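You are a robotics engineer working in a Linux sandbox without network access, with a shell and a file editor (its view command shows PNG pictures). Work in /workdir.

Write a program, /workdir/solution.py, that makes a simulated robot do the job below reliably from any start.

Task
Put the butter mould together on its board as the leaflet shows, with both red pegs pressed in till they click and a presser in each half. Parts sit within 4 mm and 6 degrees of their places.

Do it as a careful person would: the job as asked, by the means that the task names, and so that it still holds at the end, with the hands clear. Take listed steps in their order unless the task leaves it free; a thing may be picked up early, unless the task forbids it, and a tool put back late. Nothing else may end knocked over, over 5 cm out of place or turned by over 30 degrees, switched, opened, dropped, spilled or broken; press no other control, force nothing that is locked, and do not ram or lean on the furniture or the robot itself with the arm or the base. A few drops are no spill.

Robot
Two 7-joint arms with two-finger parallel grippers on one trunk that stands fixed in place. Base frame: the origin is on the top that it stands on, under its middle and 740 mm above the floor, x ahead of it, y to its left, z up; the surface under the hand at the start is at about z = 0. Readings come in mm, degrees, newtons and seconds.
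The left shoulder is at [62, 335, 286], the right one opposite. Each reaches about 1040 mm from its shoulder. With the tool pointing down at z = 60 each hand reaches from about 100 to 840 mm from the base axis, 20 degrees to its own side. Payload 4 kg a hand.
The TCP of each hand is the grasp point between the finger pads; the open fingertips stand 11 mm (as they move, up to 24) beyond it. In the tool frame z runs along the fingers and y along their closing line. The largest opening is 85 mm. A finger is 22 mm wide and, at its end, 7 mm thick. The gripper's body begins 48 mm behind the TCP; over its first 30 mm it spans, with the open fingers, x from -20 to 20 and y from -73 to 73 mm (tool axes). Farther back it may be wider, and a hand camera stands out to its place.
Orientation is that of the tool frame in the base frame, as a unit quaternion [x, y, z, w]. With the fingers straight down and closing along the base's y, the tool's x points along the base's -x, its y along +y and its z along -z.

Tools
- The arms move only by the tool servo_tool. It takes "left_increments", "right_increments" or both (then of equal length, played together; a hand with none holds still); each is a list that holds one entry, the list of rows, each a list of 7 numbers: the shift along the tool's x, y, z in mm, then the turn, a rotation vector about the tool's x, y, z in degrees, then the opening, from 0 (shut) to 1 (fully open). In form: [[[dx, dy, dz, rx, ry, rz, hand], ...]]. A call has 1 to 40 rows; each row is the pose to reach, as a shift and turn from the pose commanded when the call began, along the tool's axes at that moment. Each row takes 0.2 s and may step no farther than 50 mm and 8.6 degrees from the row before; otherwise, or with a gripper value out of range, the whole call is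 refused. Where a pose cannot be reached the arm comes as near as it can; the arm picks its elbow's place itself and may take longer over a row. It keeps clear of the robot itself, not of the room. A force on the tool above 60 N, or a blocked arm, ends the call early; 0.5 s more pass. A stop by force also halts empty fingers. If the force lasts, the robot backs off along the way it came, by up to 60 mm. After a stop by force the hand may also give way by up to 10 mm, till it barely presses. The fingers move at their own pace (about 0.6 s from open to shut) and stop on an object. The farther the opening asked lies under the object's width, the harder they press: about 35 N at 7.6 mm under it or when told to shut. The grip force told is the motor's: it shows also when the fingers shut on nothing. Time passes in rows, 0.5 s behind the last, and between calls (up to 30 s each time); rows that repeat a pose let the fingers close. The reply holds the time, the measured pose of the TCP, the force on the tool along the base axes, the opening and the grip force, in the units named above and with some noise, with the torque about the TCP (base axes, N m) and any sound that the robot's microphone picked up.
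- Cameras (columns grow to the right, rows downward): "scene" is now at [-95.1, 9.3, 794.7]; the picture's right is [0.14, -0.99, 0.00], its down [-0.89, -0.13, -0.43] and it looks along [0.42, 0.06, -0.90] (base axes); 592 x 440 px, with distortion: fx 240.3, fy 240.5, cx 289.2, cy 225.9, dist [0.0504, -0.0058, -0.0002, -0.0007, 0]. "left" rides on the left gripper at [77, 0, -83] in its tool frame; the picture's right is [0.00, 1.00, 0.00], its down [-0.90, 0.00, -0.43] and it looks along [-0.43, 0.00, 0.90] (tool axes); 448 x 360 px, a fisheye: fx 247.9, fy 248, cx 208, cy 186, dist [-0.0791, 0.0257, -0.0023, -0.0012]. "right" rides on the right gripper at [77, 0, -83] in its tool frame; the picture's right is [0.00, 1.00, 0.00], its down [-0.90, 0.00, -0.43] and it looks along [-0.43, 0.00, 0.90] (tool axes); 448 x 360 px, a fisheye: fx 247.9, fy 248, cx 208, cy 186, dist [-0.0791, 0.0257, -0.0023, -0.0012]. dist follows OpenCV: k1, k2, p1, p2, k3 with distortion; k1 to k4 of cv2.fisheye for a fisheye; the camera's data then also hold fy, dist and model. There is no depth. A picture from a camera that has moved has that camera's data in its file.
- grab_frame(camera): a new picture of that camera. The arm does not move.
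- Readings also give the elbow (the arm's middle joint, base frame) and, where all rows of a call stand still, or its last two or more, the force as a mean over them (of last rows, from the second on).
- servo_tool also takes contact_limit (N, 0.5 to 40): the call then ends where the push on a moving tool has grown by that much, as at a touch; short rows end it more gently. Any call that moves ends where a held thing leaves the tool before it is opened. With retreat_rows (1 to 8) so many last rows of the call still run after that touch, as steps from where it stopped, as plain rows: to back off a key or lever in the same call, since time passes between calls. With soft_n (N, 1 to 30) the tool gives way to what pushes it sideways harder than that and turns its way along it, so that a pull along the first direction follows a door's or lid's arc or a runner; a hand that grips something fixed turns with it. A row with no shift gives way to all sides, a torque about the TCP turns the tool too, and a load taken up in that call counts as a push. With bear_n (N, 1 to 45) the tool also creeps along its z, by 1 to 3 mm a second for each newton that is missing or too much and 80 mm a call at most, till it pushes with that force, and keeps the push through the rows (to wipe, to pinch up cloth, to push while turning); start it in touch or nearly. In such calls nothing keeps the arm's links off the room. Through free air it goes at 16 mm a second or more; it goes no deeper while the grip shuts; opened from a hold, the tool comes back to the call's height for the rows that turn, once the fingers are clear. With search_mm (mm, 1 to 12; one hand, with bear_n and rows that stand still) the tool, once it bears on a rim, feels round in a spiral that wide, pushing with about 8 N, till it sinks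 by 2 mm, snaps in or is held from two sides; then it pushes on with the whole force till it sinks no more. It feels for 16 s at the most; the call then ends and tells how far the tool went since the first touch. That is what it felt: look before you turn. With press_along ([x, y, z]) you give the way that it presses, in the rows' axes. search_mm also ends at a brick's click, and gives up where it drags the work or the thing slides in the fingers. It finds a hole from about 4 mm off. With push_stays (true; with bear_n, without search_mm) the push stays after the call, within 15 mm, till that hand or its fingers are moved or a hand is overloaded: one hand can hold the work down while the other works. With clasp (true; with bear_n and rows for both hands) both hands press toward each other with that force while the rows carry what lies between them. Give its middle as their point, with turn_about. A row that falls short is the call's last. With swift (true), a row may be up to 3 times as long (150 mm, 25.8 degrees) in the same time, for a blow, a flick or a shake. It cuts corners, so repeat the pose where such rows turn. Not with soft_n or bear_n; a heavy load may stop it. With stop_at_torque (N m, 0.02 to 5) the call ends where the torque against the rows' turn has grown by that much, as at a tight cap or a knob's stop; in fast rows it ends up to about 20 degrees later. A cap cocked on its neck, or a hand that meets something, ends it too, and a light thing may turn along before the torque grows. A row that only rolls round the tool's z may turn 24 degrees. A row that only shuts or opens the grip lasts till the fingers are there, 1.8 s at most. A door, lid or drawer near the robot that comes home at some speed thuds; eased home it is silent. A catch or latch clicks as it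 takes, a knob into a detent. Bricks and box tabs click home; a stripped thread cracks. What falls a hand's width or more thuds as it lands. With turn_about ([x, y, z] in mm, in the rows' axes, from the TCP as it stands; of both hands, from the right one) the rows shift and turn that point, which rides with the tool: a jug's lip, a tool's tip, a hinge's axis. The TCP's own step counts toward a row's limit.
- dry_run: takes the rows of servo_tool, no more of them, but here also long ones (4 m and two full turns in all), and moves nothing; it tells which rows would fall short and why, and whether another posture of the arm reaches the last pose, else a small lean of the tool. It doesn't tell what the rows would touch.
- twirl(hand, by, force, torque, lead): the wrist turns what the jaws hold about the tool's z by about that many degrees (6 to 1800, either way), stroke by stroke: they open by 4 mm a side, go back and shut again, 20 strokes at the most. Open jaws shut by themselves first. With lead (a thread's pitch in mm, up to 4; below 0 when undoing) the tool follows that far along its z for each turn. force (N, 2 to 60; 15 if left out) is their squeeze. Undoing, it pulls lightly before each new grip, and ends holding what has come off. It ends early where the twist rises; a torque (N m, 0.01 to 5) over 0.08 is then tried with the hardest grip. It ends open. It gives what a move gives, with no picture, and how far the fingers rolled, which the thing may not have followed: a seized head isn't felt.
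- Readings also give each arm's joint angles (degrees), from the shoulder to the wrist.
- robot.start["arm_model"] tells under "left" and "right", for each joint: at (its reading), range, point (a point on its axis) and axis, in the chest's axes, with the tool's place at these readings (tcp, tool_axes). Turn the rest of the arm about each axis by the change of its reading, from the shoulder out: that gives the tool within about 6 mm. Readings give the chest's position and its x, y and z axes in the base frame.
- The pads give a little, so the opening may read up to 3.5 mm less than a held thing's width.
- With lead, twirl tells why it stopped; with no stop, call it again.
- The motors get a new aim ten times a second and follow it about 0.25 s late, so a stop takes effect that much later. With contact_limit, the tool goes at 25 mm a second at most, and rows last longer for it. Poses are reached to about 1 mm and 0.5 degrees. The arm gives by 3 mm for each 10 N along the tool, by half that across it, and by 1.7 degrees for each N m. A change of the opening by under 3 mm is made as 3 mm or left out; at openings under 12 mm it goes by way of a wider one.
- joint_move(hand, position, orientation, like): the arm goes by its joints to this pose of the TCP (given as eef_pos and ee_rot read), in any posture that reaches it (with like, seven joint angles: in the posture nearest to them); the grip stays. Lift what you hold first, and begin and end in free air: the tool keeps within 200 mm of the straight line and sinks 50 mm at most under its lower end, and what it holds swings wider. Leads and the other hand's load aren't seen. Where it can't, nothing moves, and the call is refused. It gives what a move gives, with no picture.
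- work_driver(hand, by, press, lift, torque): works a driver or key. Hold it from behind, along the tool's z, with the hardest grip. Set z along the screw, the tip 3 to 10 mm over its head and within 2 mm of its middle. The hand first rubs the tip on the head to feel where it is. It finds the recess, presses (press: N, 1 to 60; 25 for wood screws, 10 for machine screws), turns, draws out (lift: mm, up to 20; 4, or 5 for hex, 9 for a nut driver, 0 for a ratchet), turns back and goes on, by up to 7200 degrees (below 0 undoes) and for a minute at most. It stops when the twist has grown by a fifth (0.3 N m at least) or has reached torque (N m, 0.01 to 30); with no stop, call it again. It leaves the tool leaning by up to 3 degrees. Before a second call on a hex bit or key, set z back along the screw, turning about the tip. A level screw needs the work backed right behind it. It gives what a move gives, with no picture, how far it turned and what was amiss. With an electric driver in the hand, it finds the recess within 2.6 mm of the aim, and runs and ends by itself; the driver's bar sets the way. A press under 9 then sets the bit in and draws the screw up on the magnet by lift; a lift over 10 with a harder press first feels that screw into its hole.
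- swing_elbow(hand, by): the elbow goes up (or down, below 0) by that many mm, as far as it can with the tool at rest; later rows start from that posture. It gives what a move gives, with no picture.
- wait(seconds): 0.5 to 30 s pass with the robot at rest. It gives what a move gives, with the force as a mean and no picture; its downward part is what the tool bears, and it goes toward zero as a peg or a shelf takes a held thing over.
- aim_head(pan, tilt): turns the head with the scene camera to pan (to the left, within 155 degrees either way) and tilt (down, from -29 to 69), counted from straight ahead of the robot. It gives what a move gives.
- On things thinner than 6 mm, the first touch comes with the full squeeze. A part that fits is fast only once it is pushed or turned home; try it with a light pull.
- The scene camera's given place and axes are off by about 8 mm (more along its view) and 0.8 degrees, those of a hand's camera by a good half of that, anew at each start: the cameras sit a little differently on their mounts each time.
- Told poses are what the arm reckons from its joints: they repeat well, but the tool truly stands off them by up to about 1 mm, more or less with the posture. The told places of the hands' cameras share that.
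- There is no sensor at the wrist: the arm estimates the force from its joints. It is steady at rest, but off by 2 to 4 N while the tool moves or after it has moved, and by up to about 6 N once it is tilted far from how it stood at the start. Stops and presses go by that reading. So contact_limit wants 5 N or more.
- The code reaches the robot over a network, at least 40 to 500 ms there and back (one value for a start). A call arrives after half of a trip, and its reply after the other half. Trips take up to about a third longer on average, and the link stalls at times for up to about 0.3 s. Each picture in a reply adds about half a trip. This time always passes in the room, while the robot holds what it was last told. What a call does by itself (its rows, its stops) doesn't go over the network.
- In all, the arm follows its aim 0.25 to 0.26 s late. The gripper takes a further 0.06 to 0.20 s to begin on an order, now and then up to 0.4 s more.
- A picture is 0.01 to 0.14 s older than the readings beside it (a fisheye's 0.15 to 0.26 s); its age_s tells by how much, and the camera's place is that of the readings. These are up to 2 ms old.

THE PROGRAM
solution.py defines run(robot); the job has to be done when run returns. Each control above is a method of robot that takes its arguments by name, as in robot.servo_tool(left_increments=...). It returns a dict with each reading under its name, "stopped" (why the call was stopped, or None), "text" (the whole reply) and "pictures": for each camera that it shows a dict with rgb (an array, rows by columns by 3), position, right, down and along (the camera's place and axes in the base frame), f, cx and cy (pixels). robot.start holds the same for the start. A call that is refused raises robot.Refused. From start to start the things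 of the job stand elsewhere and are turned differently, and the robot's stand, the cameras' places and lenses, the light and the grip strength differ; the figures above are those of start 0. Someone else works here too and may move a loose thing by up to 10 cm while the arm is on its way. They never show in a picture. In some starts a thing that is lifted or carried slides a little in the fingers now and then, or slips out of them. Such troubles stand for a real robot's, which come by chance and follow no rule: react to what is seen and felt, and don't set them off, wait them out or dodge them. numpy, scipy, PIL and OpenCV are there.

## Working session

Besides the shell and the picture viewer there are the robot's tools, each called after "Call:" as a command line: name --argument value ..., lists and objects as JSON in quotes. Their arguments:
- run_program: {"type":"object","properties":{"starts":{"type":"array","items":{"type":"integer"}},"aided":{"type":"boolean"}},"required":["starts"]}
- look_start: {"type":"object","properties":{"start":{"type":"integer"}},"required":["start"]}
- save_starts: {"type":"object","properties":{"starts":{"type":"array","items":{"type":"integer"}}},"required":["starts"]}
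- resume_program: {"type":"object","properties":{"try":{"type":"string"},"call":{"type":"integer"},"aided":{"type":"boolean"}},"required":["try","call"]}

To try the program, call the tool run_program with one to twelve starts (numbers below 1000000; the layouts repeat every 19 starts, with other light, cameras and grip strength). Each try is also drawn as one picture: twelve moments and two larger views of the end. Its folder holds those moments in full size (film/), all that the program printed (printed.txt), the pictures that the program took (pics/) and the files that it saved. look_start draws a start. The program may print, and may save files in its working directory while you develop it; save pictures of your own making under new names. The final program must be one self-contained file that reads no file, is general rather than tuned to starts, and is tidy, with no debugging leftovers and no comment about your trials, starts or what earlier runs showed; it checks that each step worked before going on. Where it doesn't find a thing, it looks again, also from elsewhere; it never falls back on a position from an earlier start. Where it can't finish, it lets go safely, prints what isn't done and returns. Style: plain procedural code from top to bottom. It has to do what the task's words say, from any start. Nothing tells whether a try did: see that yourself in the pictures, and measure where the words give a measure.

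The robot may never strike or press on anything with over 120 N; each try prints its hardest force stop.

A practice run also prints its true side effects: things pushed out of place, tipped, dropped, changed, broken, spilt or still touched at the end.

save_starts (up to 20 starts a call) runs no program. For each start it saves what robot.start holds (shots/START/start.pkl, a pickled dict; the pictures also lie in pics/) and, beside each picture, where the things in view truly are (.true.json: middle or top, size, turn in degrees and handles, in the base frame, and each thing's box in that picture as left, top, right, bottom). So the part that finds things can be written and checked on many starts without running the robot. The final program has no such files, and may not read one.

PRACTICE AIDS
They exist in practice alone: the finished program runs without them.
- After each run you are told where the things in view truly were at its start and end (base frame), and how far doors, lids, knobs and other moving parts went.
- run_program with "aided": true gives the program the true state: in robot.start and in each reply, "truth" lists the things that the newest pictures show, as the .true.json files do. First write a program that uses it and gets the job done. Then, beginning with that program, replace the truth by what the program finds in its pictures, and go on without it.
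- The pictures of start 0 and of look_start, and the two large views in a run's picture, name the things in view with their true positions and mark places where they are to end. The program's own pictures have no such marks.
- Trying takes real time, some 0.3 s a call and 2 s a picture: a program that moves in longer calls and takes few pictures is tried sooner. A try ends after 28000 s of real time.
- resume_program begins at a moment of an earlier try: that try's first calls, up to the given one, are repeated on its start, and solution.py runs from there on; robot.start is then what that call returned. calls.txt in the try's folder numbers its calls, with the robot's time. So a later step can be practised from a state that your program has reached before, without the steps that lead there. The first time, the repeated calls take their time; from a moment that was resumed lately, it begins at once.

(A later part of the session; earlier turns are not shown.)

```bash
cd /workdir; cat src/g_survey.py; cat dev/dbg.py dev/brief.sh
```

```text
# ---------------------------------------------------------------- keeping track of the things
# A thing is a dict with its kind and pose; one that sits in the mould also has its place on the board.

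COUNTS = {"board": 1, "plate": 1, "side": 2, "end": 2, "divider": 1, "peg": 2, "presser": 2,
          "rack": 1, "block": 1, "crock": 2}
PARTS = ("board", "plate", "side", "end", "divider", "peg", "presser")
ROUND = ("peg", "crock")
RACKED = {"side": 8.0, "divider": 8.0, "peg": 6.0}  # how high their feet stand in the rack and the peg block
# The turns (rotation vectors) after which a part lies still on a level.
RESTS = {"plate": [(0, 0, 0), (0, 0, 0), (90, 0, 0)], "side": [(0, 0, 0), (90, 0, 0), (90, 0, 0), (180, 0, 0)],
         "end": [(0, 0, 0), (90, 0, 0), (90, 0, 0), (180, 0, 0), (0, 90, 0)], "peg": [(86, 0, 0), (86, 0, 0), (0, 0, 0)],
         "divider": [(0, 0, 0), (90, 0, 0), (90, 0, 0), (180, 0, 0)], "presser": [(0, 0, 0), (104, 0, 0), (0, 108, 0)]}
CONFIRMED = {"peg": 0.5, "crock": 0.3, "rack": 0.55, "presser": 0.73}
# Slacks for fit_pose: for the board, for a thing whose height and tilt are known, and for one that has fallen.
LEVEL, STANDING, FALLEN = np.array([(20, 20, 1, 0.1, 0.1, 20), (20, 20, 1.5, 0.7, 0.7, 20), (10, 10, 6, 10, 10, 10)])


def view_of(job, camera, picture):
    balls, hiders = [MAST[MAST[:, 2] < 700]], []
    for hand in HANDS:
        links = arm_balls(job, hand, job["joints"][hand])[0]
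        balls += [column_balls(job["arms"][hand]), links[:10] if hand == camera else links + (0, 0, 0, 8)]
    told = told_pose(picture)
    if camera in HANDS:
        told = job["tool"][camera] @ job["camera"][camera]
        hiders.append((gripper_outline(job["width"][camera]), job["tool"][camera] @ turn(Y, 90)))
    return make_view(picture, told, job["mount"].get(camera, np.zeros(6)), np.vstack(balls), hiders)


def look(job, hand):
    view = view_of(job, hand, note(job, job["robot"].grab_frame(camera=hand))["pictures"][hand])
    return add_clues(view, bare_wood(view, job["table"], job["wood"].get(hand))[1])


def find_room(job):
    """Finds the table, the wall behind it and the leaflet before anything moves."""
    robot, pictures = job["robot"], job["robot"].start["pictures"]
    for pan, tilt in ((0, 62), (25, 55), (-25, 55), (None, None)):
        views = {camera: view_of(job, camera, picture) for camera, picture in pictures.items()}
        table = job["table"] = find_table(views["scene"])
        leaflet, quality = find_leaflet([add_clues(view, bare_wood(view, table)[1]) for view in views.values()], table)
        if quality > 0.3:
            break
        if pan is None:
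            raise LookupError("the leaflet wasn't found, so it isn't safe to move")
        robot.aim_head(pan=pan, tilt=tilt)
        pictures = {camera: robot.grab_frame(camera=camera)["pictures"][camera] for camera in HANDS + ("scene",)}
    back, side = TABLE / 2 - 8
    job["room"] = [(leaflet, (-223, -12, -8), (223, 178, 308)), (table[0], (back - 30, -3000, -500), (2000, 3000, 2000)),
                   (table[0], (back - 130, side, -500), (2000, 3000, 2000)),
                   (table[0], (back - 130, -3000, -500), (2000, -side, 2000))]


def measure_leaflet(job, views):
    """Where close views confirm the leaflet's edges, the hands may come nearer to it."""
    leaflet, quality = fit_pose(alone("leaflet"), job["room"][0][0], views, solids(job), np.array([20, 20, 0.3, 0.1, 0.1, 3]),
                                reaches=(10, 7, 4, 3, 2, 1.5))
    if quality > 0.5:
        job["room"][0] = (leaflet, (-215, -3, -8), (215, 178, 305))


def new_job(robot):
    job = dict(robot=robot, arms={hand: arm_at_zero(robot.start, hand) for hand in HANDS}, tool={}, joints={}, width={},
               force={}, clicks=0, things=[], doubted=[], opening=dict.fromkeys(HANDS, OPEN), held=dict.fromkeys(HANDS),
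               mount={}, wood={}, tried={hand: [] for hand in HANDS})
    note(job, robot.start)
    job["aim"] = dict(job["tool"])
    job["camera"] = {hand: inv(job["tool"][hand]) @ told_pose(robot.start["pictures"][hand]) for hand in HANDS}
    return job


def of_kind(job, kind):
    return [thing for thing in job["things"] if thing["kind"] == kind]


def board_of(job):
    return of_kind(job, "board")[0]


def symmetries(kind):
    return [turn(Z, angle) for angle in range(0, 360, 30 if kind == "peg" else 180)]


def turned_like(kind, T, model):
    """Of the poses that look the same as T, the one that is turned least from the model."""
    return min((T @ S for S in symmetries(kind)), key=lambda T: gap(T, model)[1])


def forget(job, thing):
    job["things"] = [t for t in job["things"] if t is not thing]


def missing(job, kind):
    held = [thing for thing in job["held"].values() if thing and thing["kind"] == kind]
    return COUNTS[kind] - len(of_kind(job, kind)) - len(held)


def alone(kind):
    return [(SHAPES[kind], np.eye(4))]


def overlaps(form, T, others):
    """Whether a good part of the shape at T lies within one of the other solids, or of one of them in it."""
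    share = lambda a, A, b, B: (box_clearance(np.pad(apply(A, a["body"]), ((0, 0), (0, 1)))[:, None],
                                              [(B, low, high) for low, high in b["hulls"]]) < 0).mean()
    return any(max(share(form, T, *solid), share(*solid, form, T)) > 0.2 for solid in others
               if not (T[2, 2] > 0.97 and "red" in (form["wood"], solid[0]["wood"]) and form["wood"] != solid[0]["wood"]))


def judge(kind, pieces, T, views, others, depths, slack=STANDING, favour=0.0):
    """Fits pieces near T. Gives their pose, and by how much it passes for a thing of that kind (below 0: not)."""
    form = SHAPES[kind]
    T, quality = fit_pose(pieces, T, views, others, slack * (1, 1, 1, 1, 1, kind not in ROUND or T[2, 2] < 0.9))
    colour = colour_score(form["wood"], posed(T[None], form["body"]), views, depths)[0]
    if (colour < 0.35 and quality < 0.85 and not pieces[1:]) or overlaps(form, T, others):
        return T, -1.0
    return T, quality + favour - CONFIRMED.get(kind, 0.66)


def likely_poses(kind, cells, views, depths, count):
    span = 1 if kind in ROUND else 180
    return [T for z in {RACKED.get(kind, 0.0), RACKED.get(kind, 0.0) * (kind == "peg")}
            for T in search_level(SHAPES[kind], flat(0, 0, z), span, cells, views, depths, count)]


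def find_missing(job, views, kinds):
    """Adds the things that the views show and that aren't known yet, the surest first."""
    cells = cells_in(job["table"], 5.0)
    for _ in range(3):
        known, found = solids(job), []
        depths = [depth_image(view, known) for view in views]
        for kind in [kind for kind in kinds if missing(job, kind)]:
            found += [(kind, *judge(kind, alone(kind), T, views, known, depths))
                      for T in likely_poses(kind, cells, views, depths, 3 + missing(job, kind))]
        for kind, T, margin in sorted(found, key=lambda candidate: -candidate[2]):
            if margin > 0 and missing(job, kind) and not overlaps(SHAPES[kind], T, solids(job)):
                job["things"].append(dict(kind=kind, pose=T))
        if len(job["things"]) == len(known):
            return


def visit_station(job, hands, cells, interest):
    """Takes pictures from over the spot where most is to be seen. Gives the hand, and the views."""
    spots = [(hand, bearing, radius) for hand in hands for bearing in range(-60, 121, 15) for radius in (270, 380, 490)]
    gain = lambda spot: interest @ np.exp(-(np.linalg.norm(cells - station(job, *spot, 0, 0)[:3, 3], axis=1) / 300) ** 4)
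    for hand, bearing, radius in sorted(spots, key=gain, reverse=True):
        stops = [(radius, 280, -90), (radius + 50, 175, 0), (radius, 280, 90)][::2 if hand in job["wood"] else 1]
        tools = [station(job, hand, bearing, *stop) for stop in stops]
        balls, now = riding_balls(job, hand), job["joints"][hand]
        goals = [best_posture(job, hand, T, balls) for T in tools]
        if any(goal is None for goal in goals):
            continue
        order = 1 if abs(goals[0][6] - now[6]) < abs(goals[-1][6] - now[6]) else -1
        if route(job, hand, now, goals[::order][0], balls) is not None:
            views = []
            for T, goal in list(zip(tools, goals))[::order]:
                travel(job, hand, T, goal, OPEN)
                views.append(look(job, hand))
            return hand, views
    raise RuntimeError("there is no clear place to look from")


def tour(job, focus, spread):
    """Looks from one spot after another, first near the focus. Yields the latest views once both cameras are calibrated."""
    cells = cells_in(job["table"], 40.0)
    cells = cells[cells[:, 0] > -60]
    interest = 0.03 + np.exp(-(np.linalg.norm((cells - focus)[:, :2], axis=1) / spread) ** 2)
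    views = {hand: [] for hand in HANDS}
    for _ in range(10):
        free = [hand for hand in HANDS if not job["held"][hand]]
        hand, new = visit_station(job, [hand for hand in free if hand not in job["wood"]] or free, cells, interest)
        views[hand] += new
        for view in new:
            interest = interest * (1 - 0.5 * np.minimum(sighted(view, depth_image(view, []), cells)[1], 1.4))
        if hand not in job["wood"] and len(views[hand]) > len(new):
            job["mount"][hand], agreeing = find_mount(views[hand], job["table"])
            if agreeing > (300 if len(views[hand]) < 8 else 60):
                job["wood"][hand] = np.median([bare_wood(view, job["table"])[1] for view in views[hand]], axis=0)
        if len(job["wood"]) == len(HANDS):
            yield views["left"][-6:] + views["right"][-6:]


def survey(job):
    """Looks over the table till all the parts are known."""
    for views in tour(job, apply(job["table"][0], (-30, 0, 0)), 600):
        find_missing(job, views, PARTS + ("block", "crock"))
        if not any(missing(job, kind) for kind in PARTS):
            find_missing(job, views, ("rack",))
            return measure_leaflet(job, views)
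    raise LookupError("not found: " + ", ".join(kind for kind in PARTS if missing(job, kind)))


def group_of(job, thing):
    """A thing with those that go where it goes, and their shapes and poses in its frame."""
    riders = [t for t in job["things"] if "place" in t] if thing["kind"] == "board" else []
    return [thing] + riders, alone(thing["kind"]) + [(SHAPES[t["kind"]], t["place"]) for t in riders]


def rider_at(job, kind, place):
    return next((t for t in of_kind(job, kind) if "place" in t and np.hypot(*(t["place"] - place)[:2, 3]) < 5), None)


def is_seated(job, thing, seat, views):
    """Whether the views show a part in its seat, or not clearly off it."""
    kind, wanted, others = thing["kind"], board_of(job)["pose"] @ seat, solids(job, [thing])
    slack, points = np.array([3, 3, 3, 2, 2, 3 * (kind != "peg")]), SHAPES[kind]["points"]
    (_, seated), (T, free) = [fit_pose(alone(kind), wanted, views, others, share * slack) for share in (0.1, 1)]
    return seated > max(0.45, free - 0.05) or (free > 0.5 and np.abs(apply(inv(wanted) @ T, points) - points).max() < 4)


def relocate(job, thing, views, cells=None):
    """Fits a thing anew where it was, or else nearby or over the cells. False if the views don't show it."""
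    (group, pieces), kind, old = group_of(job, thing), thing["kind"], thing["pose"]
    others, slack = solids(job, group), STANDING if old[2, 2] > 0.99 else 0.3 * FALLEN
    if kind == "board":
        old, slack = flat(*old[:2, 3], 0, yaw_of(old)), LEVEL
    depths = [depth_image(view, others) for view in views]
    T, margin = judge(kind, pieces, old, views, others, depths, slack)
    fits = [(T, margin + 0.12 * near(T, old, 5, 3))]
    if fits[0][1] < 0.1 and old[2, 2] > 0.99:
        groups = [pieces, pieces[:1]] if pieces[1:] and cells is not None else [pieces]
        cells = cells_in((flat(*old[:2, 3]), (-130, -130), (130, 130)), 4.0) if cells is None else cells
        fits += [judge(kind, some, turned_like(kind, T, old), views, others, depths, slack)
                 for T in likely_poses(kind, cells, views, depths, 4) for some in groups]
    T, margin = max(fits, key=lambda fit: fit[1])
    if margin < 0:
        return False
    thing["pose"] = T
    for rider in group[1:]:
        rider["pose"] = T @ rider["place"]
    return True


def seats_of(job, kind):
    return [place for k, places in STEPS if k == kind for place in places if not rider_at(job, kind, place)]


def shows_wrong_face(T, views, depths):
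    """Whether the plate lies the other way up than its pose says: its underside has two dark holes."""
    votes = 0.0
    for view, depth in zip(views, depths):
        facing = unit(apply(inv(T), view["T"][:3, 3]))[2]
        points = apply(T, [[(x, y, 15.0 * (facing > 0)) for y in (0, -11, 11)] for x in (-40, 40)])
        pixels, weight = sighted(view, depth, points)
        light = lookup(view["tint"][..., 0], pixels)
        votes += facing ** 3 * weight.min(1) @ np.clip(light[:, 1:].min(1) - light[:, 0] - 0.45, -0.4, 0.4)
    return votes > 0


def find_fallen(job, kind, views, cells, least):
    """Looks for a part upright, in its seats and anyhow over the cells. It is added if it passes by the
    least margin, and two views show it."""
    form, others, board = SHAPES[kind], solids(job), board_of(job)["pose"]
    depths = [depth_image(view, others) for view in views]
    twin = turn(Z, 90) if kind == "presser" else pose(form["middle"]) @ turn(X, 180) @ pose(-form["middle"])
    poses = search_fallen(form, RESTS[kind], cells, views, others, 8)
    poses += [T @ twin for T in poses[:4]]
    poses += [shifted(board @ seat, rise * Z) for seat in seats_of(job, kind) for rise in range(0, 45, 7)]
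    fits = [judge(kind, alone(kind), T, views, others, depths, FALLEN) for T in poses]
    fits += [judge(kind, alone(kind), T, views, others, depths, favour=0.03) for T in likely_poses(kind, cells, views, depths, 3)]
    for T, margin in sorted(fits, key=lambda fit: -fit[1]):
        if margin > least and sum(fit_pose(alone(kind), T, [view], others, np.full(6, 0.3))[1] > 0.5 for view in views) > 1:
            wrong = kind == "plate" and shows_wrong_face(T, views, depths)
            job["things"].append(dict(kind=kind, pose=T @ twin if wrong else T))
            adopt(job, job["things"][-1], views)
            return True
    return False


def adopt(job, thing, views):
    """A part that is found in a seat belongs to the mould; a peg may still stand over its seat."""
    board, kind = board_of(job)["pose"], thing["kind"]
    for place in seats_of(job, kind):
        seat = turned_like(kind, place, inv(board) @ thing["pose"])
        seat = shifted(seat, np.clip((thing["pose"] - board @ seat)[2, 3], 0, 52) * Z * (kind == "peg"))
        if near(board @ seat, thing["pose"], 6, 20) and (kind == "peg" or is_seated(job, thing, seat, views)):
            thing.update(place=seat, pose=board @ seat, locked=kind != "peg")


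def cells_near(job, point, radius):
    cells = cells_in(job["table"], 5.0)
    return cells[np.linalg.norm((cells - point)[:, :2], axis=1) < radius]


def check_around(job, point, views):
    """Fits the things near a point anew, and looks for the parts that have been knocked out of their places."""
    pegged = any(peg.get("locked") for peg in of_kind(job, "peg"))
    for thing in [t for t in job["things"] if np.linalg.norm((t["pose"][:3, 3] - point)[:2]) < 200]:
        if pegged and thing.get("locked") and thing["kind"] not in ("divider", "presser"):
            continue
        there = is_seated(job, thing, thing["place"], views) if "place" in thing else relocate(job, thing, views)
        if not there and thing["kind"] in PARTS[1:]:
            forget(job, thing)
            if not find_fallen(job, thing["kind"], views, cells_near(job, thing["pose"][:3, 3], 150), 0.05):
                job["things"].append(thing)


def look_again(job, thing):
    """Looks for a thing from over its last place, and else on the whole table. What is round it is checked too."""
    point, kind = thing["pose"][:3, 3], thing["kind"]
    if kind != "board":
        forget(job, thing)
    stations = tour(job, point, 120)
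    next(stations)
    for count, views in enumerate(stations):
        cells = cells_near(job, point, 250 * (count + 1))
        if kind == "board":
            if relocate(job, thing, views, cells):
                return check_around(job, thing["pose"][:3, 3], views)
            continue
        if count == 0:
            measure_leaflet(job, views)
            check_around(job, point, views)
        if not missing(job, kind) or find_fallen(job, kind, views, cells, -0.03 * min(count, 3)):
            return
    raise LookupError(f"the {kind} wasn't found")


# ---- development hooks
import pickle, time, traceback, re
np.set_printoptions(precision=1, suppress=True, linewidth=200)
_N = [0, 0]
def _say(*a):
    with open("trace.txt", "a") as f:
        print(f"[{_N[1]}]", *a, file=f)
def _state(job):
    cp = lambda t: t and {k: (v.copy() if hasattr(v, "copy") else v) for k, v in t.items()}
    return dict(things=[cp(t) for t in job["things"]], held={h: cp(t) for h, t in job["held"].items()},
                **{k: (dict(job[k]) if isinstance(job[k], dict) else job[k]) for k in ("tool", "joints", "width", "mount", "wood", "camera", "opening", "aim", "table", "room", "clicks", "doubted", "arms", "force", "tried") if k in job})
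_DROP = dict(left=None, right=None)  # mm still to go till the fingers open
def _dropping(spy, kw):
    h = "left" if "left_increments" in kw else "right"; held = spy.job["held"][h]
    if _DROP[h] is None or not held or "bear_n" in kw: return None
    rows = [list(r) for r in kw[h + "_increments"][0]]
    run = np.cumsum(np.linalg.norm(np.diff(np.vstack([np.zeros(3), np.array(rows)[:, :3]]), axis=0), axis=1))
    if run[-1] < _DROP[h]:
        _DROP[h] -= run[-1]; return None
    k = int(np.argmax(run >= _DROP[h])); rows = (rows + [rows[-1]] * 2)[:min(k + 2, 40)]; rows = [list(r) for r in rows]
    for r in rows[max(len(rows) - 3, 0):]: r[6] = (held["width"] + 5) / 85
    spy._r.servo_tool(**{h + "_increments": [rows]}); _N[1] += 1
    reply = spy._r.servo_tool(**{h + "_increments": [[[0.0] * 7] * 3]})
    _DROP[h] = None; reply["stopped"] = "the held thing left the tool (dev)"; return reply
class _Spy:
    def __init__(self, robot): self._r = robot; self.start = robot.start; self.Refused = robot.Refused; self.job = None
    def __getattr__(self, name):
        def call(**kw):
            reply = _dropping(self, kw) if name == "servo_tool" else None
            reply = reply or getattr(self._r, name)(**kw); _N[1] += 1
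            if name == "grab_frame":
                c = kw["camera"]; st = [f.name for f in traceback.extract_stack()][-5:-1]
                with open("log.pkl", "ab") as f:
                    pickle.dump(dict(camera=c, picture=reply["pictures"][c], state=_state(self.job), truth=reply.get("truth"), stack=st, call=_N[1]), f)
                _say(f"pic {_N[0]} {c} {'/'.join(st[-3:])}"); _N[0] += 1
            elif name != "dry_run":
                extra = {k: v for k, v in kw.items() if "incre" not in k and k not in ("position", "orientation", "like", "press_along")}
                h = "left" if "left_increments" in kw or kw.get("hand") == "left" else "right"
                snd = [l for l in reply["text"].split("\n") if re.search("sound|click|thud|hear", l)]
                if reply["stopped"] or snd or "bear_n" in kw or name != "servo_tool":
                    _say(name, h, extra, "STOP:", (reply["stopped"] or "")[:60], "pos", np.array(reply[h + "_eef_pos"]), "F", np.array(reply[h + "_ft_force"]), "w", round(reply[h + "_width"], 1), snd)
                if "search_mm" in kw: _say("   text:", [l for l in reply["text"].split("\n") if not re.match("left_|right_|chest|head|time", l)])
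            elif "short" in reply["text"]: _say("dry:", reply["text"][:200])
            return reply
        return call
def _wrap(name, show):
    inner = globals()[name]
    def outer(*a, **k):
        t = time.time(); r = inner(*a, **k); _say(name, show(r, *a, **k), f"({time.time() - t:.1f}s)"); return r
    globals()[name] = outer
_new_job = new_job
def new_job(robot):
    spy = _Spy(robot); spy.job = _new_job(spy); return spy.job
_Q = []
_fit = fit_pose
def fit_pose(*a, **k):
    r = _fit(*a, **k); _Q.append(round(float(r[1]), 2)); return r
def _qs():
    q = list(_Q); _Q.clear(); return q[-6:]
_xy = lambda T: np.r_[T[:3, 3], yaw_of(T), np.degrees(np.arccos(np.clip(T[2, 2], -1, 1)))]
_wrap("find_mount", lambda r, *a: r)
_wrap("survey", lambda r, job, *a, **k: (_qs() and "") or " ".join(f"{t['kind']}{_xy(t['pose']).round()}" for t in job["things"]))
_wrap("relocate", lambda r, job, thing, *a, **k: f"{thing['kind']} {r} {_xy(thing['pose'])} q{_qs()}")
_wrap("look_at_load", lambda r, job, hand: f"w{job['width'][hand]:.1f} {twist(DOWN @ job['held'][hand]['in_hand'] @ (np.eye(4) if job['held'][hand]['in_hand'][1, 1] > 0 else turn(Z, 180)))} q{_qs()}")
_plan = lambda r, job, thing, *a: f"{thing['kind']} " + (f"{r['hand']} tilt {np.degrees(np.arccos(min(1, -r['over'][2, 2]))):.0f} cost {r['cost']:.0f} w{r['grip']['width']} at {r['grip']['pose'][:3, 3]}" if "hand" in r else "none")
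_wrap("direct_plan", _plan)
_wrap("fallen_plan", _plan)
_wrap("meeting", lambda r, job, grips: r and f"{_xy(r[0])} " + " ".join(f"{h} at {g['pose'][:3, 3]} z {(r[0] @ g['pose'])[:3, 2].round(2)}" for h, g in grips.items()))
_wrap("find_fallen", lambda r, job, kind, *a: f"{kind} {r} {sorted(_Q)[::-1][:4]} {(_qs() and '') or ''} {np.r_[apply(job['things'][-1]['pose'], SHAPES[kind]['middle']), job['things'][-1]['pose'][2, :3]].round(2) if r else ''} {'seated' if r and 'place' in job['things'][-1] else ''}")
_wrap("press_down", lambda r, job, hand, *a, **k: f"eased: z {job['tool'][hand][2, 3]:.1f} F {job['force'][hand]}")
_wrap("set_in", lambda r, *a: f"over {r:.1f}")
_wrap("is_seated", lambda r, job, thing, seat, *a: f"{thing['kind']} {r} q{_qs()} {twist(inv(of_kind(job, 'board')[0]['pose'] @ seat) @ _LAST[0])}")
_LAST = [None]
_fit2 = fit_pose
def fit_pose(*a, **k):
    r = _fit2(*a, **k); _LAST[0] = r[0]; return r
_carry = carry
def carry(job, hand, wanted):
    _say("   off", twist(inv(wanted) @ job["tool"][hand] @ job["held"][hand]["in_hand"])); return _carry(job, hand, wanted)
_print = print
def print(*a, **k):
    if "file" not in k: _say("PRINT", *a)
    if "file" not in k and str(a[0]).startswith("Giving"): _say(traceback.format_exc())
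    _print(*a, **k)
# brief.sh runprefix: what went wrong and how it was handled
for d in /workdir/runs/$1*; do echo "== $(basename $d)  over: $(grep set_in $d/trace.txt | awk '{printf "%s ", $4}')"
grep -E "PRINT|DROP|is_seated.*False|relocate.*False|search_mm|thud|find_fallen|fallen_plan|meeting|Error|${2:-zzzz}" $d/trace.txt | grep -v "PRINT.*left the tool" | sed 's/servo_tool //; s/; the commanded.*//; s/stopped in row \([0-9]*\) ([a-z]* hand): the held thing left the tool/slip r\1/' | cut -c1-${3:-150}; done
```

```bash
cd /workdir; cat src/c_vision.py src/d_table.py
```

```text
# ---------------------------------------------------------------- pictures

BEVEL, SWELL = 0.25, 0.2  # how far edges lie inside the shapes as a rule, and how much that varies
FAR = 1e4  # the depth of a pixel that nothing known stands in front of


def told_pose(picture):
    axes = np.column_stack([picture["right"], picture["down"], picture["along"]])
    return pose(picture["position"], Rotation.from_matrix(axes).as_matrix())


def make_view(picture, told, mount, balls, hiders):
    """A picture with its camera's data. mount is how far the camera sits off its told pose;
    balls are the arms, and hiders are posed shapes that may stand in the view."""
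    rgb = np.asarray(picture["rgb"])[..., :3].astype(np.float32)
    smooth, opposed = cv2.GaussianBlur(rgb, (0, 0), 0.8), np.float32([[1 / 3, 1, 0], [1 / 3, -1, 1], [1 / 3, 0, -1]])
    view = dict(told=told, T=told @ untwist(mount), hiders=hiders, fisheye=picture.get("model") == "fisheye",
                focal=np.array([picture["f"], picture.get("fy", picture["f"])]),
                centre=np.array([picture["cx"], picture["cy"]]), dist=np.array(picture.get("dist", np.zeros(5))),
                signal=rgb @ opposed * np.float32([1, 1.6, 1.6]), tint=np.log(smooth + 8) @ opposed, clipped=smooth > 246)
    pixels = pixel_grid(view)
    view["rays"] = rays_of(view, pixels)
    free = (pixels > 3).all(2) & (pixels < pixels[-1, -1] - 3).all(2)
    if view["fisheye"]:
        free &= np.linalg.norm((pixels - view["centre"]) / view["focal"], axis=2) < 0.95
    to_balls = balls[:, :3] - view["T"][:3, 3]
    grazing = np.sqrt(np.maximum((to_balls ** 2).sum(1) - balls[:, 3] ** 2, 1))
    depth = np.where(view["rays"][::4, ::4] @ to_balls.T > grazing, grazing - balls[:, 3], FAR).min(2)
    view["depth"] = free * np.kron(depth, np.ones((4, 4)))[:len(free), :free.shape[1]]
    return view


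def pixel_grid(view):
    return np.moveaxis(np.indices(view["tint"].shape[:2])[::-1], 0, 2).astype(float)


def lens(view, square):
    k = view["dist"]
    if view["fisheye"]:
        return 1 + square * (k[0] + square * (k[1] + square * (k[2] + square * k[3])))
    return 1 + square * (k[0] + square * k[1])


def project(view, points):
    c = (points - view["T"][:3, 3]) @ view["T"][:3, :3]
    side = np.hypot(c[..., 0], c[..., 1]) + 1e-9
    r = np.minimum(np.arctan2(side, c[..., 2]), 1.5)
    r = r if view["fisheye"] else np.tan(np.minimum(r, 1.1))
    return view["centre"] + view["focal"] * c[..., :2] * (r * lens(view, r * r) / side)[..., None]


def rays_of(view, pixels):
    n = (pixels - view["centre"]) / view["focal"]
    bent = np.linalg.norm(n, axis=-1) + 1e-9
    r = bent
    for _ in range(6):
        r = bent / lens(view, r * r)
    r = r if view["fisheye"] else np.arctan(r)
    return np.concatenate([n * (np.sin(r) / bent)[..., None], np.cos(r)[..., None]], -1) @ view["T"][:3, :3].T


def on_level(view, rays, z=0.0):
    origin = view["T"][:3, 3]
    return origin + rays * ((z - origin[2]) / np.minimum(rays[..., 2], -1e-3))[..., None]


def lookup(image, pixels):
    """The image's values at the nearest pixels; outside it, those of its border."""
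    columns, rows = np.moveaxis((pixels + 0.5).astype(int), -1, 0)
    return image[rows.clip(0, image.shape[0] - 1), columns.clip(0, image.shape[1] - 1)]


def sample(image, pixels, interpolation=cv2.INTER_LINEAR):
    """The image at these pixels, which have two leading axes."""
    return cv2.remap(image, np.ascontiguousarray(pixels, np.float32), None, interpolation,
                     borderMode=cv2.BORDER_REPLICATE)


def unhidden(view, points, solids):
    origin = view["T"][:3, 3]
    reach = np.linalg.norm(points - origin, axis=1)
    rays = (points - origin) / reach[:, None]
    seen = lookup(view["depth"], project(view, points)) > reach
    for form, T in solids + view["hiders"]:
        seen[seen] = ray_entries(form, T, origin, rays[seen], 0.4) > reach[seen] - 0.3
    return seen


def visible_edges(view, pieces, T, others):
    """The edge points of rigidly joined pieces (shape, pose in T) that a view shows, in T's frame."""
    eye = apply(inv(T), view["T"][:3, 3])
    points, along, outward, outline = [], [], [], []
    for form, P in pieces:
        to_eye = apply(inv(P), eye) - form["points"]
        a, b = (to_eye * form["n1"]).sum(1) > 0, (to_eye * form["n2"]).sum(1) > 0
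        keep = (a != b) | (a & form["crease"])
        points.append(apply(P, form["points"][keep]))
        along.append(form["along"][keep] @ P[:3, :3].T)
        outward.append(unit(form["n1"] + form["n2"])[keep] @ P[:3, :3].T)
        outline.append((a != b)[keep])
    seen = unhidden(view, apply(T, np.vstack(points)), [(form, T @ P) for form, P in pieces] + others)
    points, along, outward, outline = [np.concatenate(rows)[seen] for rows in (points, along, outward, outline)]
    pixels = project(view, apply(T, points))
    tangent, swell = [project(view, apply(T, points + way)) - pixels for way in (along, outward)]
    weight = np.minimum(2 * np.linalg.norm(tangent, axis=1), 2.5) / 2.5 * np.where(outline, 1.0, 0.5)
    tangent = unit(tangent)
    normal = tangent[:, ::-1] * (1, -1)
    crowded = np.zeros(len(points), bool)
    if len(points):
        i, j = cKDTree(pixels).query_pairs(4.0, output_type="ndarray").T
        apart = np.abs(((pixels[i] - pixels[j]) * normal[i]).sum(1))
        close = (np.abs((normal[i] * normal[j]).sum(1)) > 0.95) & (apart > 0.7) & (apart < 3.0)
        crowded[i[close]] = crowded[j[close]] = True
    return dict(points=points, pixels=pixels, normal=normal, weight=weight, crowded=crowded, swell=(swell * normal).sum(1))


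def pixel_motion(view, T, points):
    """How the pixels of T's points move with a small twist in T's own frame: (point, 2, 6)."""
    moved = np.stack([points] + [apply(untwist(0.1 * six), points) for six in np.eye(6)])
    pixels = project(view, apply(T, moved))
    return np.moveaxis(pixels[1:] - pixels[0], 0, 2) / 0.1


def edge_profiles(view, pixels, normal, span):
    """The contrast across each edge point, every half pixel out to the span on both sides."""
    steps = np.arange(-span - 1, span + 1.1, 0.5)
    line = pixels[:, None] + steps[:, None] * normal[:, None]
    aside = (normal[:, ::-1] * (1, -1))[:, None]
    colours = sum(sample(view["signal"], line + s * aside, cv2.INTER_CUBIC) for s in (-1.2, 0, 1.2)) / 3
    slope = (colours[:, 4:] - colours[:, :-4] + colours[:, 3:-1] - colours[:, 1:-3]) / 3
    return steps[2:-2], np.linalg.norm(slope, axis=2) / (colours[..., 0].mean(1, keepdims=True) + 25)


def nearest_edges(view, edges, reach):
    """For each edge point the offset to the likeliest edge in the picture, and how clear that is."""
    steps, contrast = edge_profiles(view, edges["pixels"], edges["normal"], np.ceil(2 * reach + 1))
    before, here, after = contrast[:, :-2], contrast[:, 1:-1], contrast[:, 2:]
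    merit = np.where((here > before) & (here >= after), here, 0) * np.exp(-0.5 * (steps[1:-1] / reach) ** 2)
    pick = (np.arange(len(merit)), merit.argmax(1))
    before, here, after = before[pick], here[pick], after[pick]
    offset = steps[1:-1][pick[1]] + 0.25 * (before - after) / np.minimum(before + after - 2 * here, -1e-9)
    found = merit[pick] > 0
    return np.where(found, offset, 9.0), np.where(found, here ** 2 / (here ** 2 + 0.035 ** 2), 0)


def fit_pose(pieces, T, views, others, slack, prior=None, axes=np.eye(3), reaches=(4, 2.5, 1.5, 1, 1)):
    """Moves rigid pieces till their edges lie on those of the pictures.

    slack is how far (three shifts, three turns about the pieces' middle, along axes) the pose may lie
    off the prior; the edges may also lie a little inside the shapes, being bevelled. Gives the pose and its quality: the mean of the share of all visible edges that are
    confirmed and of that share among the edges of the direction that is confirmed least.
    """
    prior = T if prior is None else prior
    pivot = pose(apply(pieces[0][1], pieces[0][0]["middle"]), prior[:3, :3].T @ axes)
    pieces = [(form, inv(pivot) @ P) for form, P in pieces]
    T, prior, stiffness = T @ pivot, prior @ pivot, 1 / np.r_[np.maximum(slack, 1e-3), SWELL] ** 2
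    for reach in reaches:
        table = [np.zeros((0, 11))]
        for view in views:
            edges = visible_edges(view, pieces, T, others)
            if len(edges["points"]) > 4:
                motion = np.einsum("ni,nij->nj", edges["normal"], pixel_motion(view, T, edges["points"]))
                table.append(np.column_stack([motion, edges["swell"], *nearest_edges(view, edges, reach), edges["weight"],
                                              edges["crowded"]]))
        table = np.vstack(table)
        motion, (offset, clear, weight, crowded) = table[:, :7], table[:, 7:].T
        weight = weight * (1 - 0.85 * crowded)
        step, drift = np.r_[np.zeros(6), -BEVEL], np.r_[twist(inv(prior) @ T), BEVEL]
        for _ in range(4):
            trust = weight * clear / (1 + ((offset - motion @ step) / (0.6 * reach)) ** 2) ** 2
            step = np.linalg.solve((motion.T * trust) @ motion + np.diag(stiffness), motion.T @ (trust * offset) - stiffness * drift)
        T = T @ untwist(step)
    confirmed = weight * clear * (np.abs(offset - motion @ step) < 1.2 + crowded)
    shifts = unit(motion[:, :3] @ T[:2, :3].T)
    sizes, ways = np.linalg.eigh((shifts.T * weight) @ shifts)
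    shifts = shifts @ ways / np.sqrt(sizes + 0.015 * sizes.sum() + 0.3)
    least = np.linalg.eigvalsh((shifts.T * confirmed) @ shifts)[0]
    return untwist(twist(T @ inv(pivot))), (confirmed.sum() + least * weight.sum()) / (2 * weight.sum() + 1.5)


# ---------------------------------------------------------------- the table top

def depth_image(view, solids):
    """How far each pixel's ray runs before it meets the robot, a hider or one of these solids."""
    rays, (height, width) = view["rays"][::2, ::2], view["depth"].shape
    depth = np.full(rays.shape[:2], FAR)
    for form, T in view["hiders"] + solids:
        depth = np.minimum(depth, ray_entries(form, T, view["T"][:3, 3], rays.reshape(-1, 3)).reshape(depth.shape))
    return np.minimum(np.kron(depth, np.ones((2, 2)))[:height, :width], view["depth"])


def inside(box, points, margin=0.0):
    T, low, high = box
    local = apply(inv(T), points)[..., :2]
    return ((local > np.array(low[:2]) + margin) & (local < np.array(high[:2]) - margin)).all(-1)


def bare_wood(view, table, usual=None):
    """The pixels that show the table's own colour, and that colour; it is near the usual one if that is known."""
    pixels = (depth_image(view, []) == FAR) & inside(table, on_level(view, view["rays"]), 10)
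    like = lambda colour: pixels & (np.abs(view["tint"] - colour) < (0.6, 0.06, 0.07)).all(2)
    sure = pixels if usual is None else like(usual)
    if sure.sum() > 2000:
        usual = np.median(view["tint"][sure], axis=0)
    elif usual is None:
        usual = np.median(view["tint"][view["depth"] == FAR], axis=0)
    return like(usual), usual


def grain_matches(a, b, table):
    """Pairs of pixels in two views that show the same patch of the table's grain."""
    middle = (a["T"][:3, 3] + b["T"][:3, 3]) / 2 * (1, 1, 0)
    grid = middle + np.dstack([*np.meshgrid(*[np.arange(-280.0, 281)] * 2), np.zeros((561, 561))])
    maps, usable = [], True
    for view in (a, b):
        pixels = project(view, grid)
        light = sample(np.ascontiguousarray(view["tint"][..., 0]), pixels, cv2.INTER_CUBIC)
        maps.append(cv2.GaussianBlur(light, (0, 0), 1.0) - cv2.GaussianBlur(light, (0, 0), 5.0))
        usable = usable & (cv2.blur(np.float32(lookup(bare_wood(view, table)[0], pixels)), (47, 47)) > 0.97)
    pairs, patch, reach = [], 20, 16
    for row, column in np.argwhere(usable[40:-40:20, 40:-40:20]) * 20 + 40:
        cut = lambda image, half: image[row - half:row + half + 1, column - half:column + half + 1]
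        likeness = cv2.matchTemplate(cut(maps[1], patch + reach), cut(maps[0], patch), cv2.TM_CCOEFF_NORMED)
        _, best, _, (i, j) = cv2.minMaxLoc(likeness)
        if best < 0.6 or min(i, j) < 1 or max(i, j) >= 2 * reach:
            continue
        n = likeness[j - 1:j + 2, i - 1:i + 2]
        mixed = (n[0, 2] + n[2, 0] - n[2, 2] - n[0, 0]) / 4
        bend = np.array([[2 * best - n[1, 2] - n[1, 0], mixed], [mixed, 2 * best - n[2, 1] - n[0, 1]]])
        if np.linalg.eigvalsh(bend)[0] > 0.003:
            shift = np.array([i, j]) - reach + np.linalg.solve(bend, (n[1, 2] - n[1, 0], n[2, 1] - n[0, 1])) / 2
            pairs.append([project(a, grid[row, column]), project(b, grid[row, column] + np.r_[shift, 0])])
    return np.array(pairs).reshape(-1, 2, 2)


def find_mount(views, table):
    """How a hand camera sits off its told place: so that its views of the table's grain agree."""
    def remount(mount):
        for view in views:
            view["T"] = view["told"] @ untwist(mount)

    def misses(mount):
        remount(mount)
        return np.concatenate([(on_level(a, rays_of(a, pairs[:, 0])) - on_level(b, rays_of(b, pairs[:, 1])))[:, :2].ravel()
                               for a, b, pairs in matches] + [mount / (12, 12, 25, 1.5, 1.5, 1.5)])

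    mount = twist(inv(views[0]["told"]) @ views[0]["T"])
    for scale in (2.0, 0.6):
        matches = [(a, b, grain_matches(a, b, table)) for k, a in enumerate(views) for b in views[:k]]
        mount = least_squares(misses, mount, loss="cauchy", f_scale=scale, x_scale=(1, 1, 1, 0.2, 0.2, 0.2)).x
        agreeing = (np.abs(misses(mount)[:-6]).reshape(-1, 2).max(1) < 1.5).sum()
    for view in views:
        view["rays"] = rays_of(view, pixel_grid(view))
    return mount, agreeing
```

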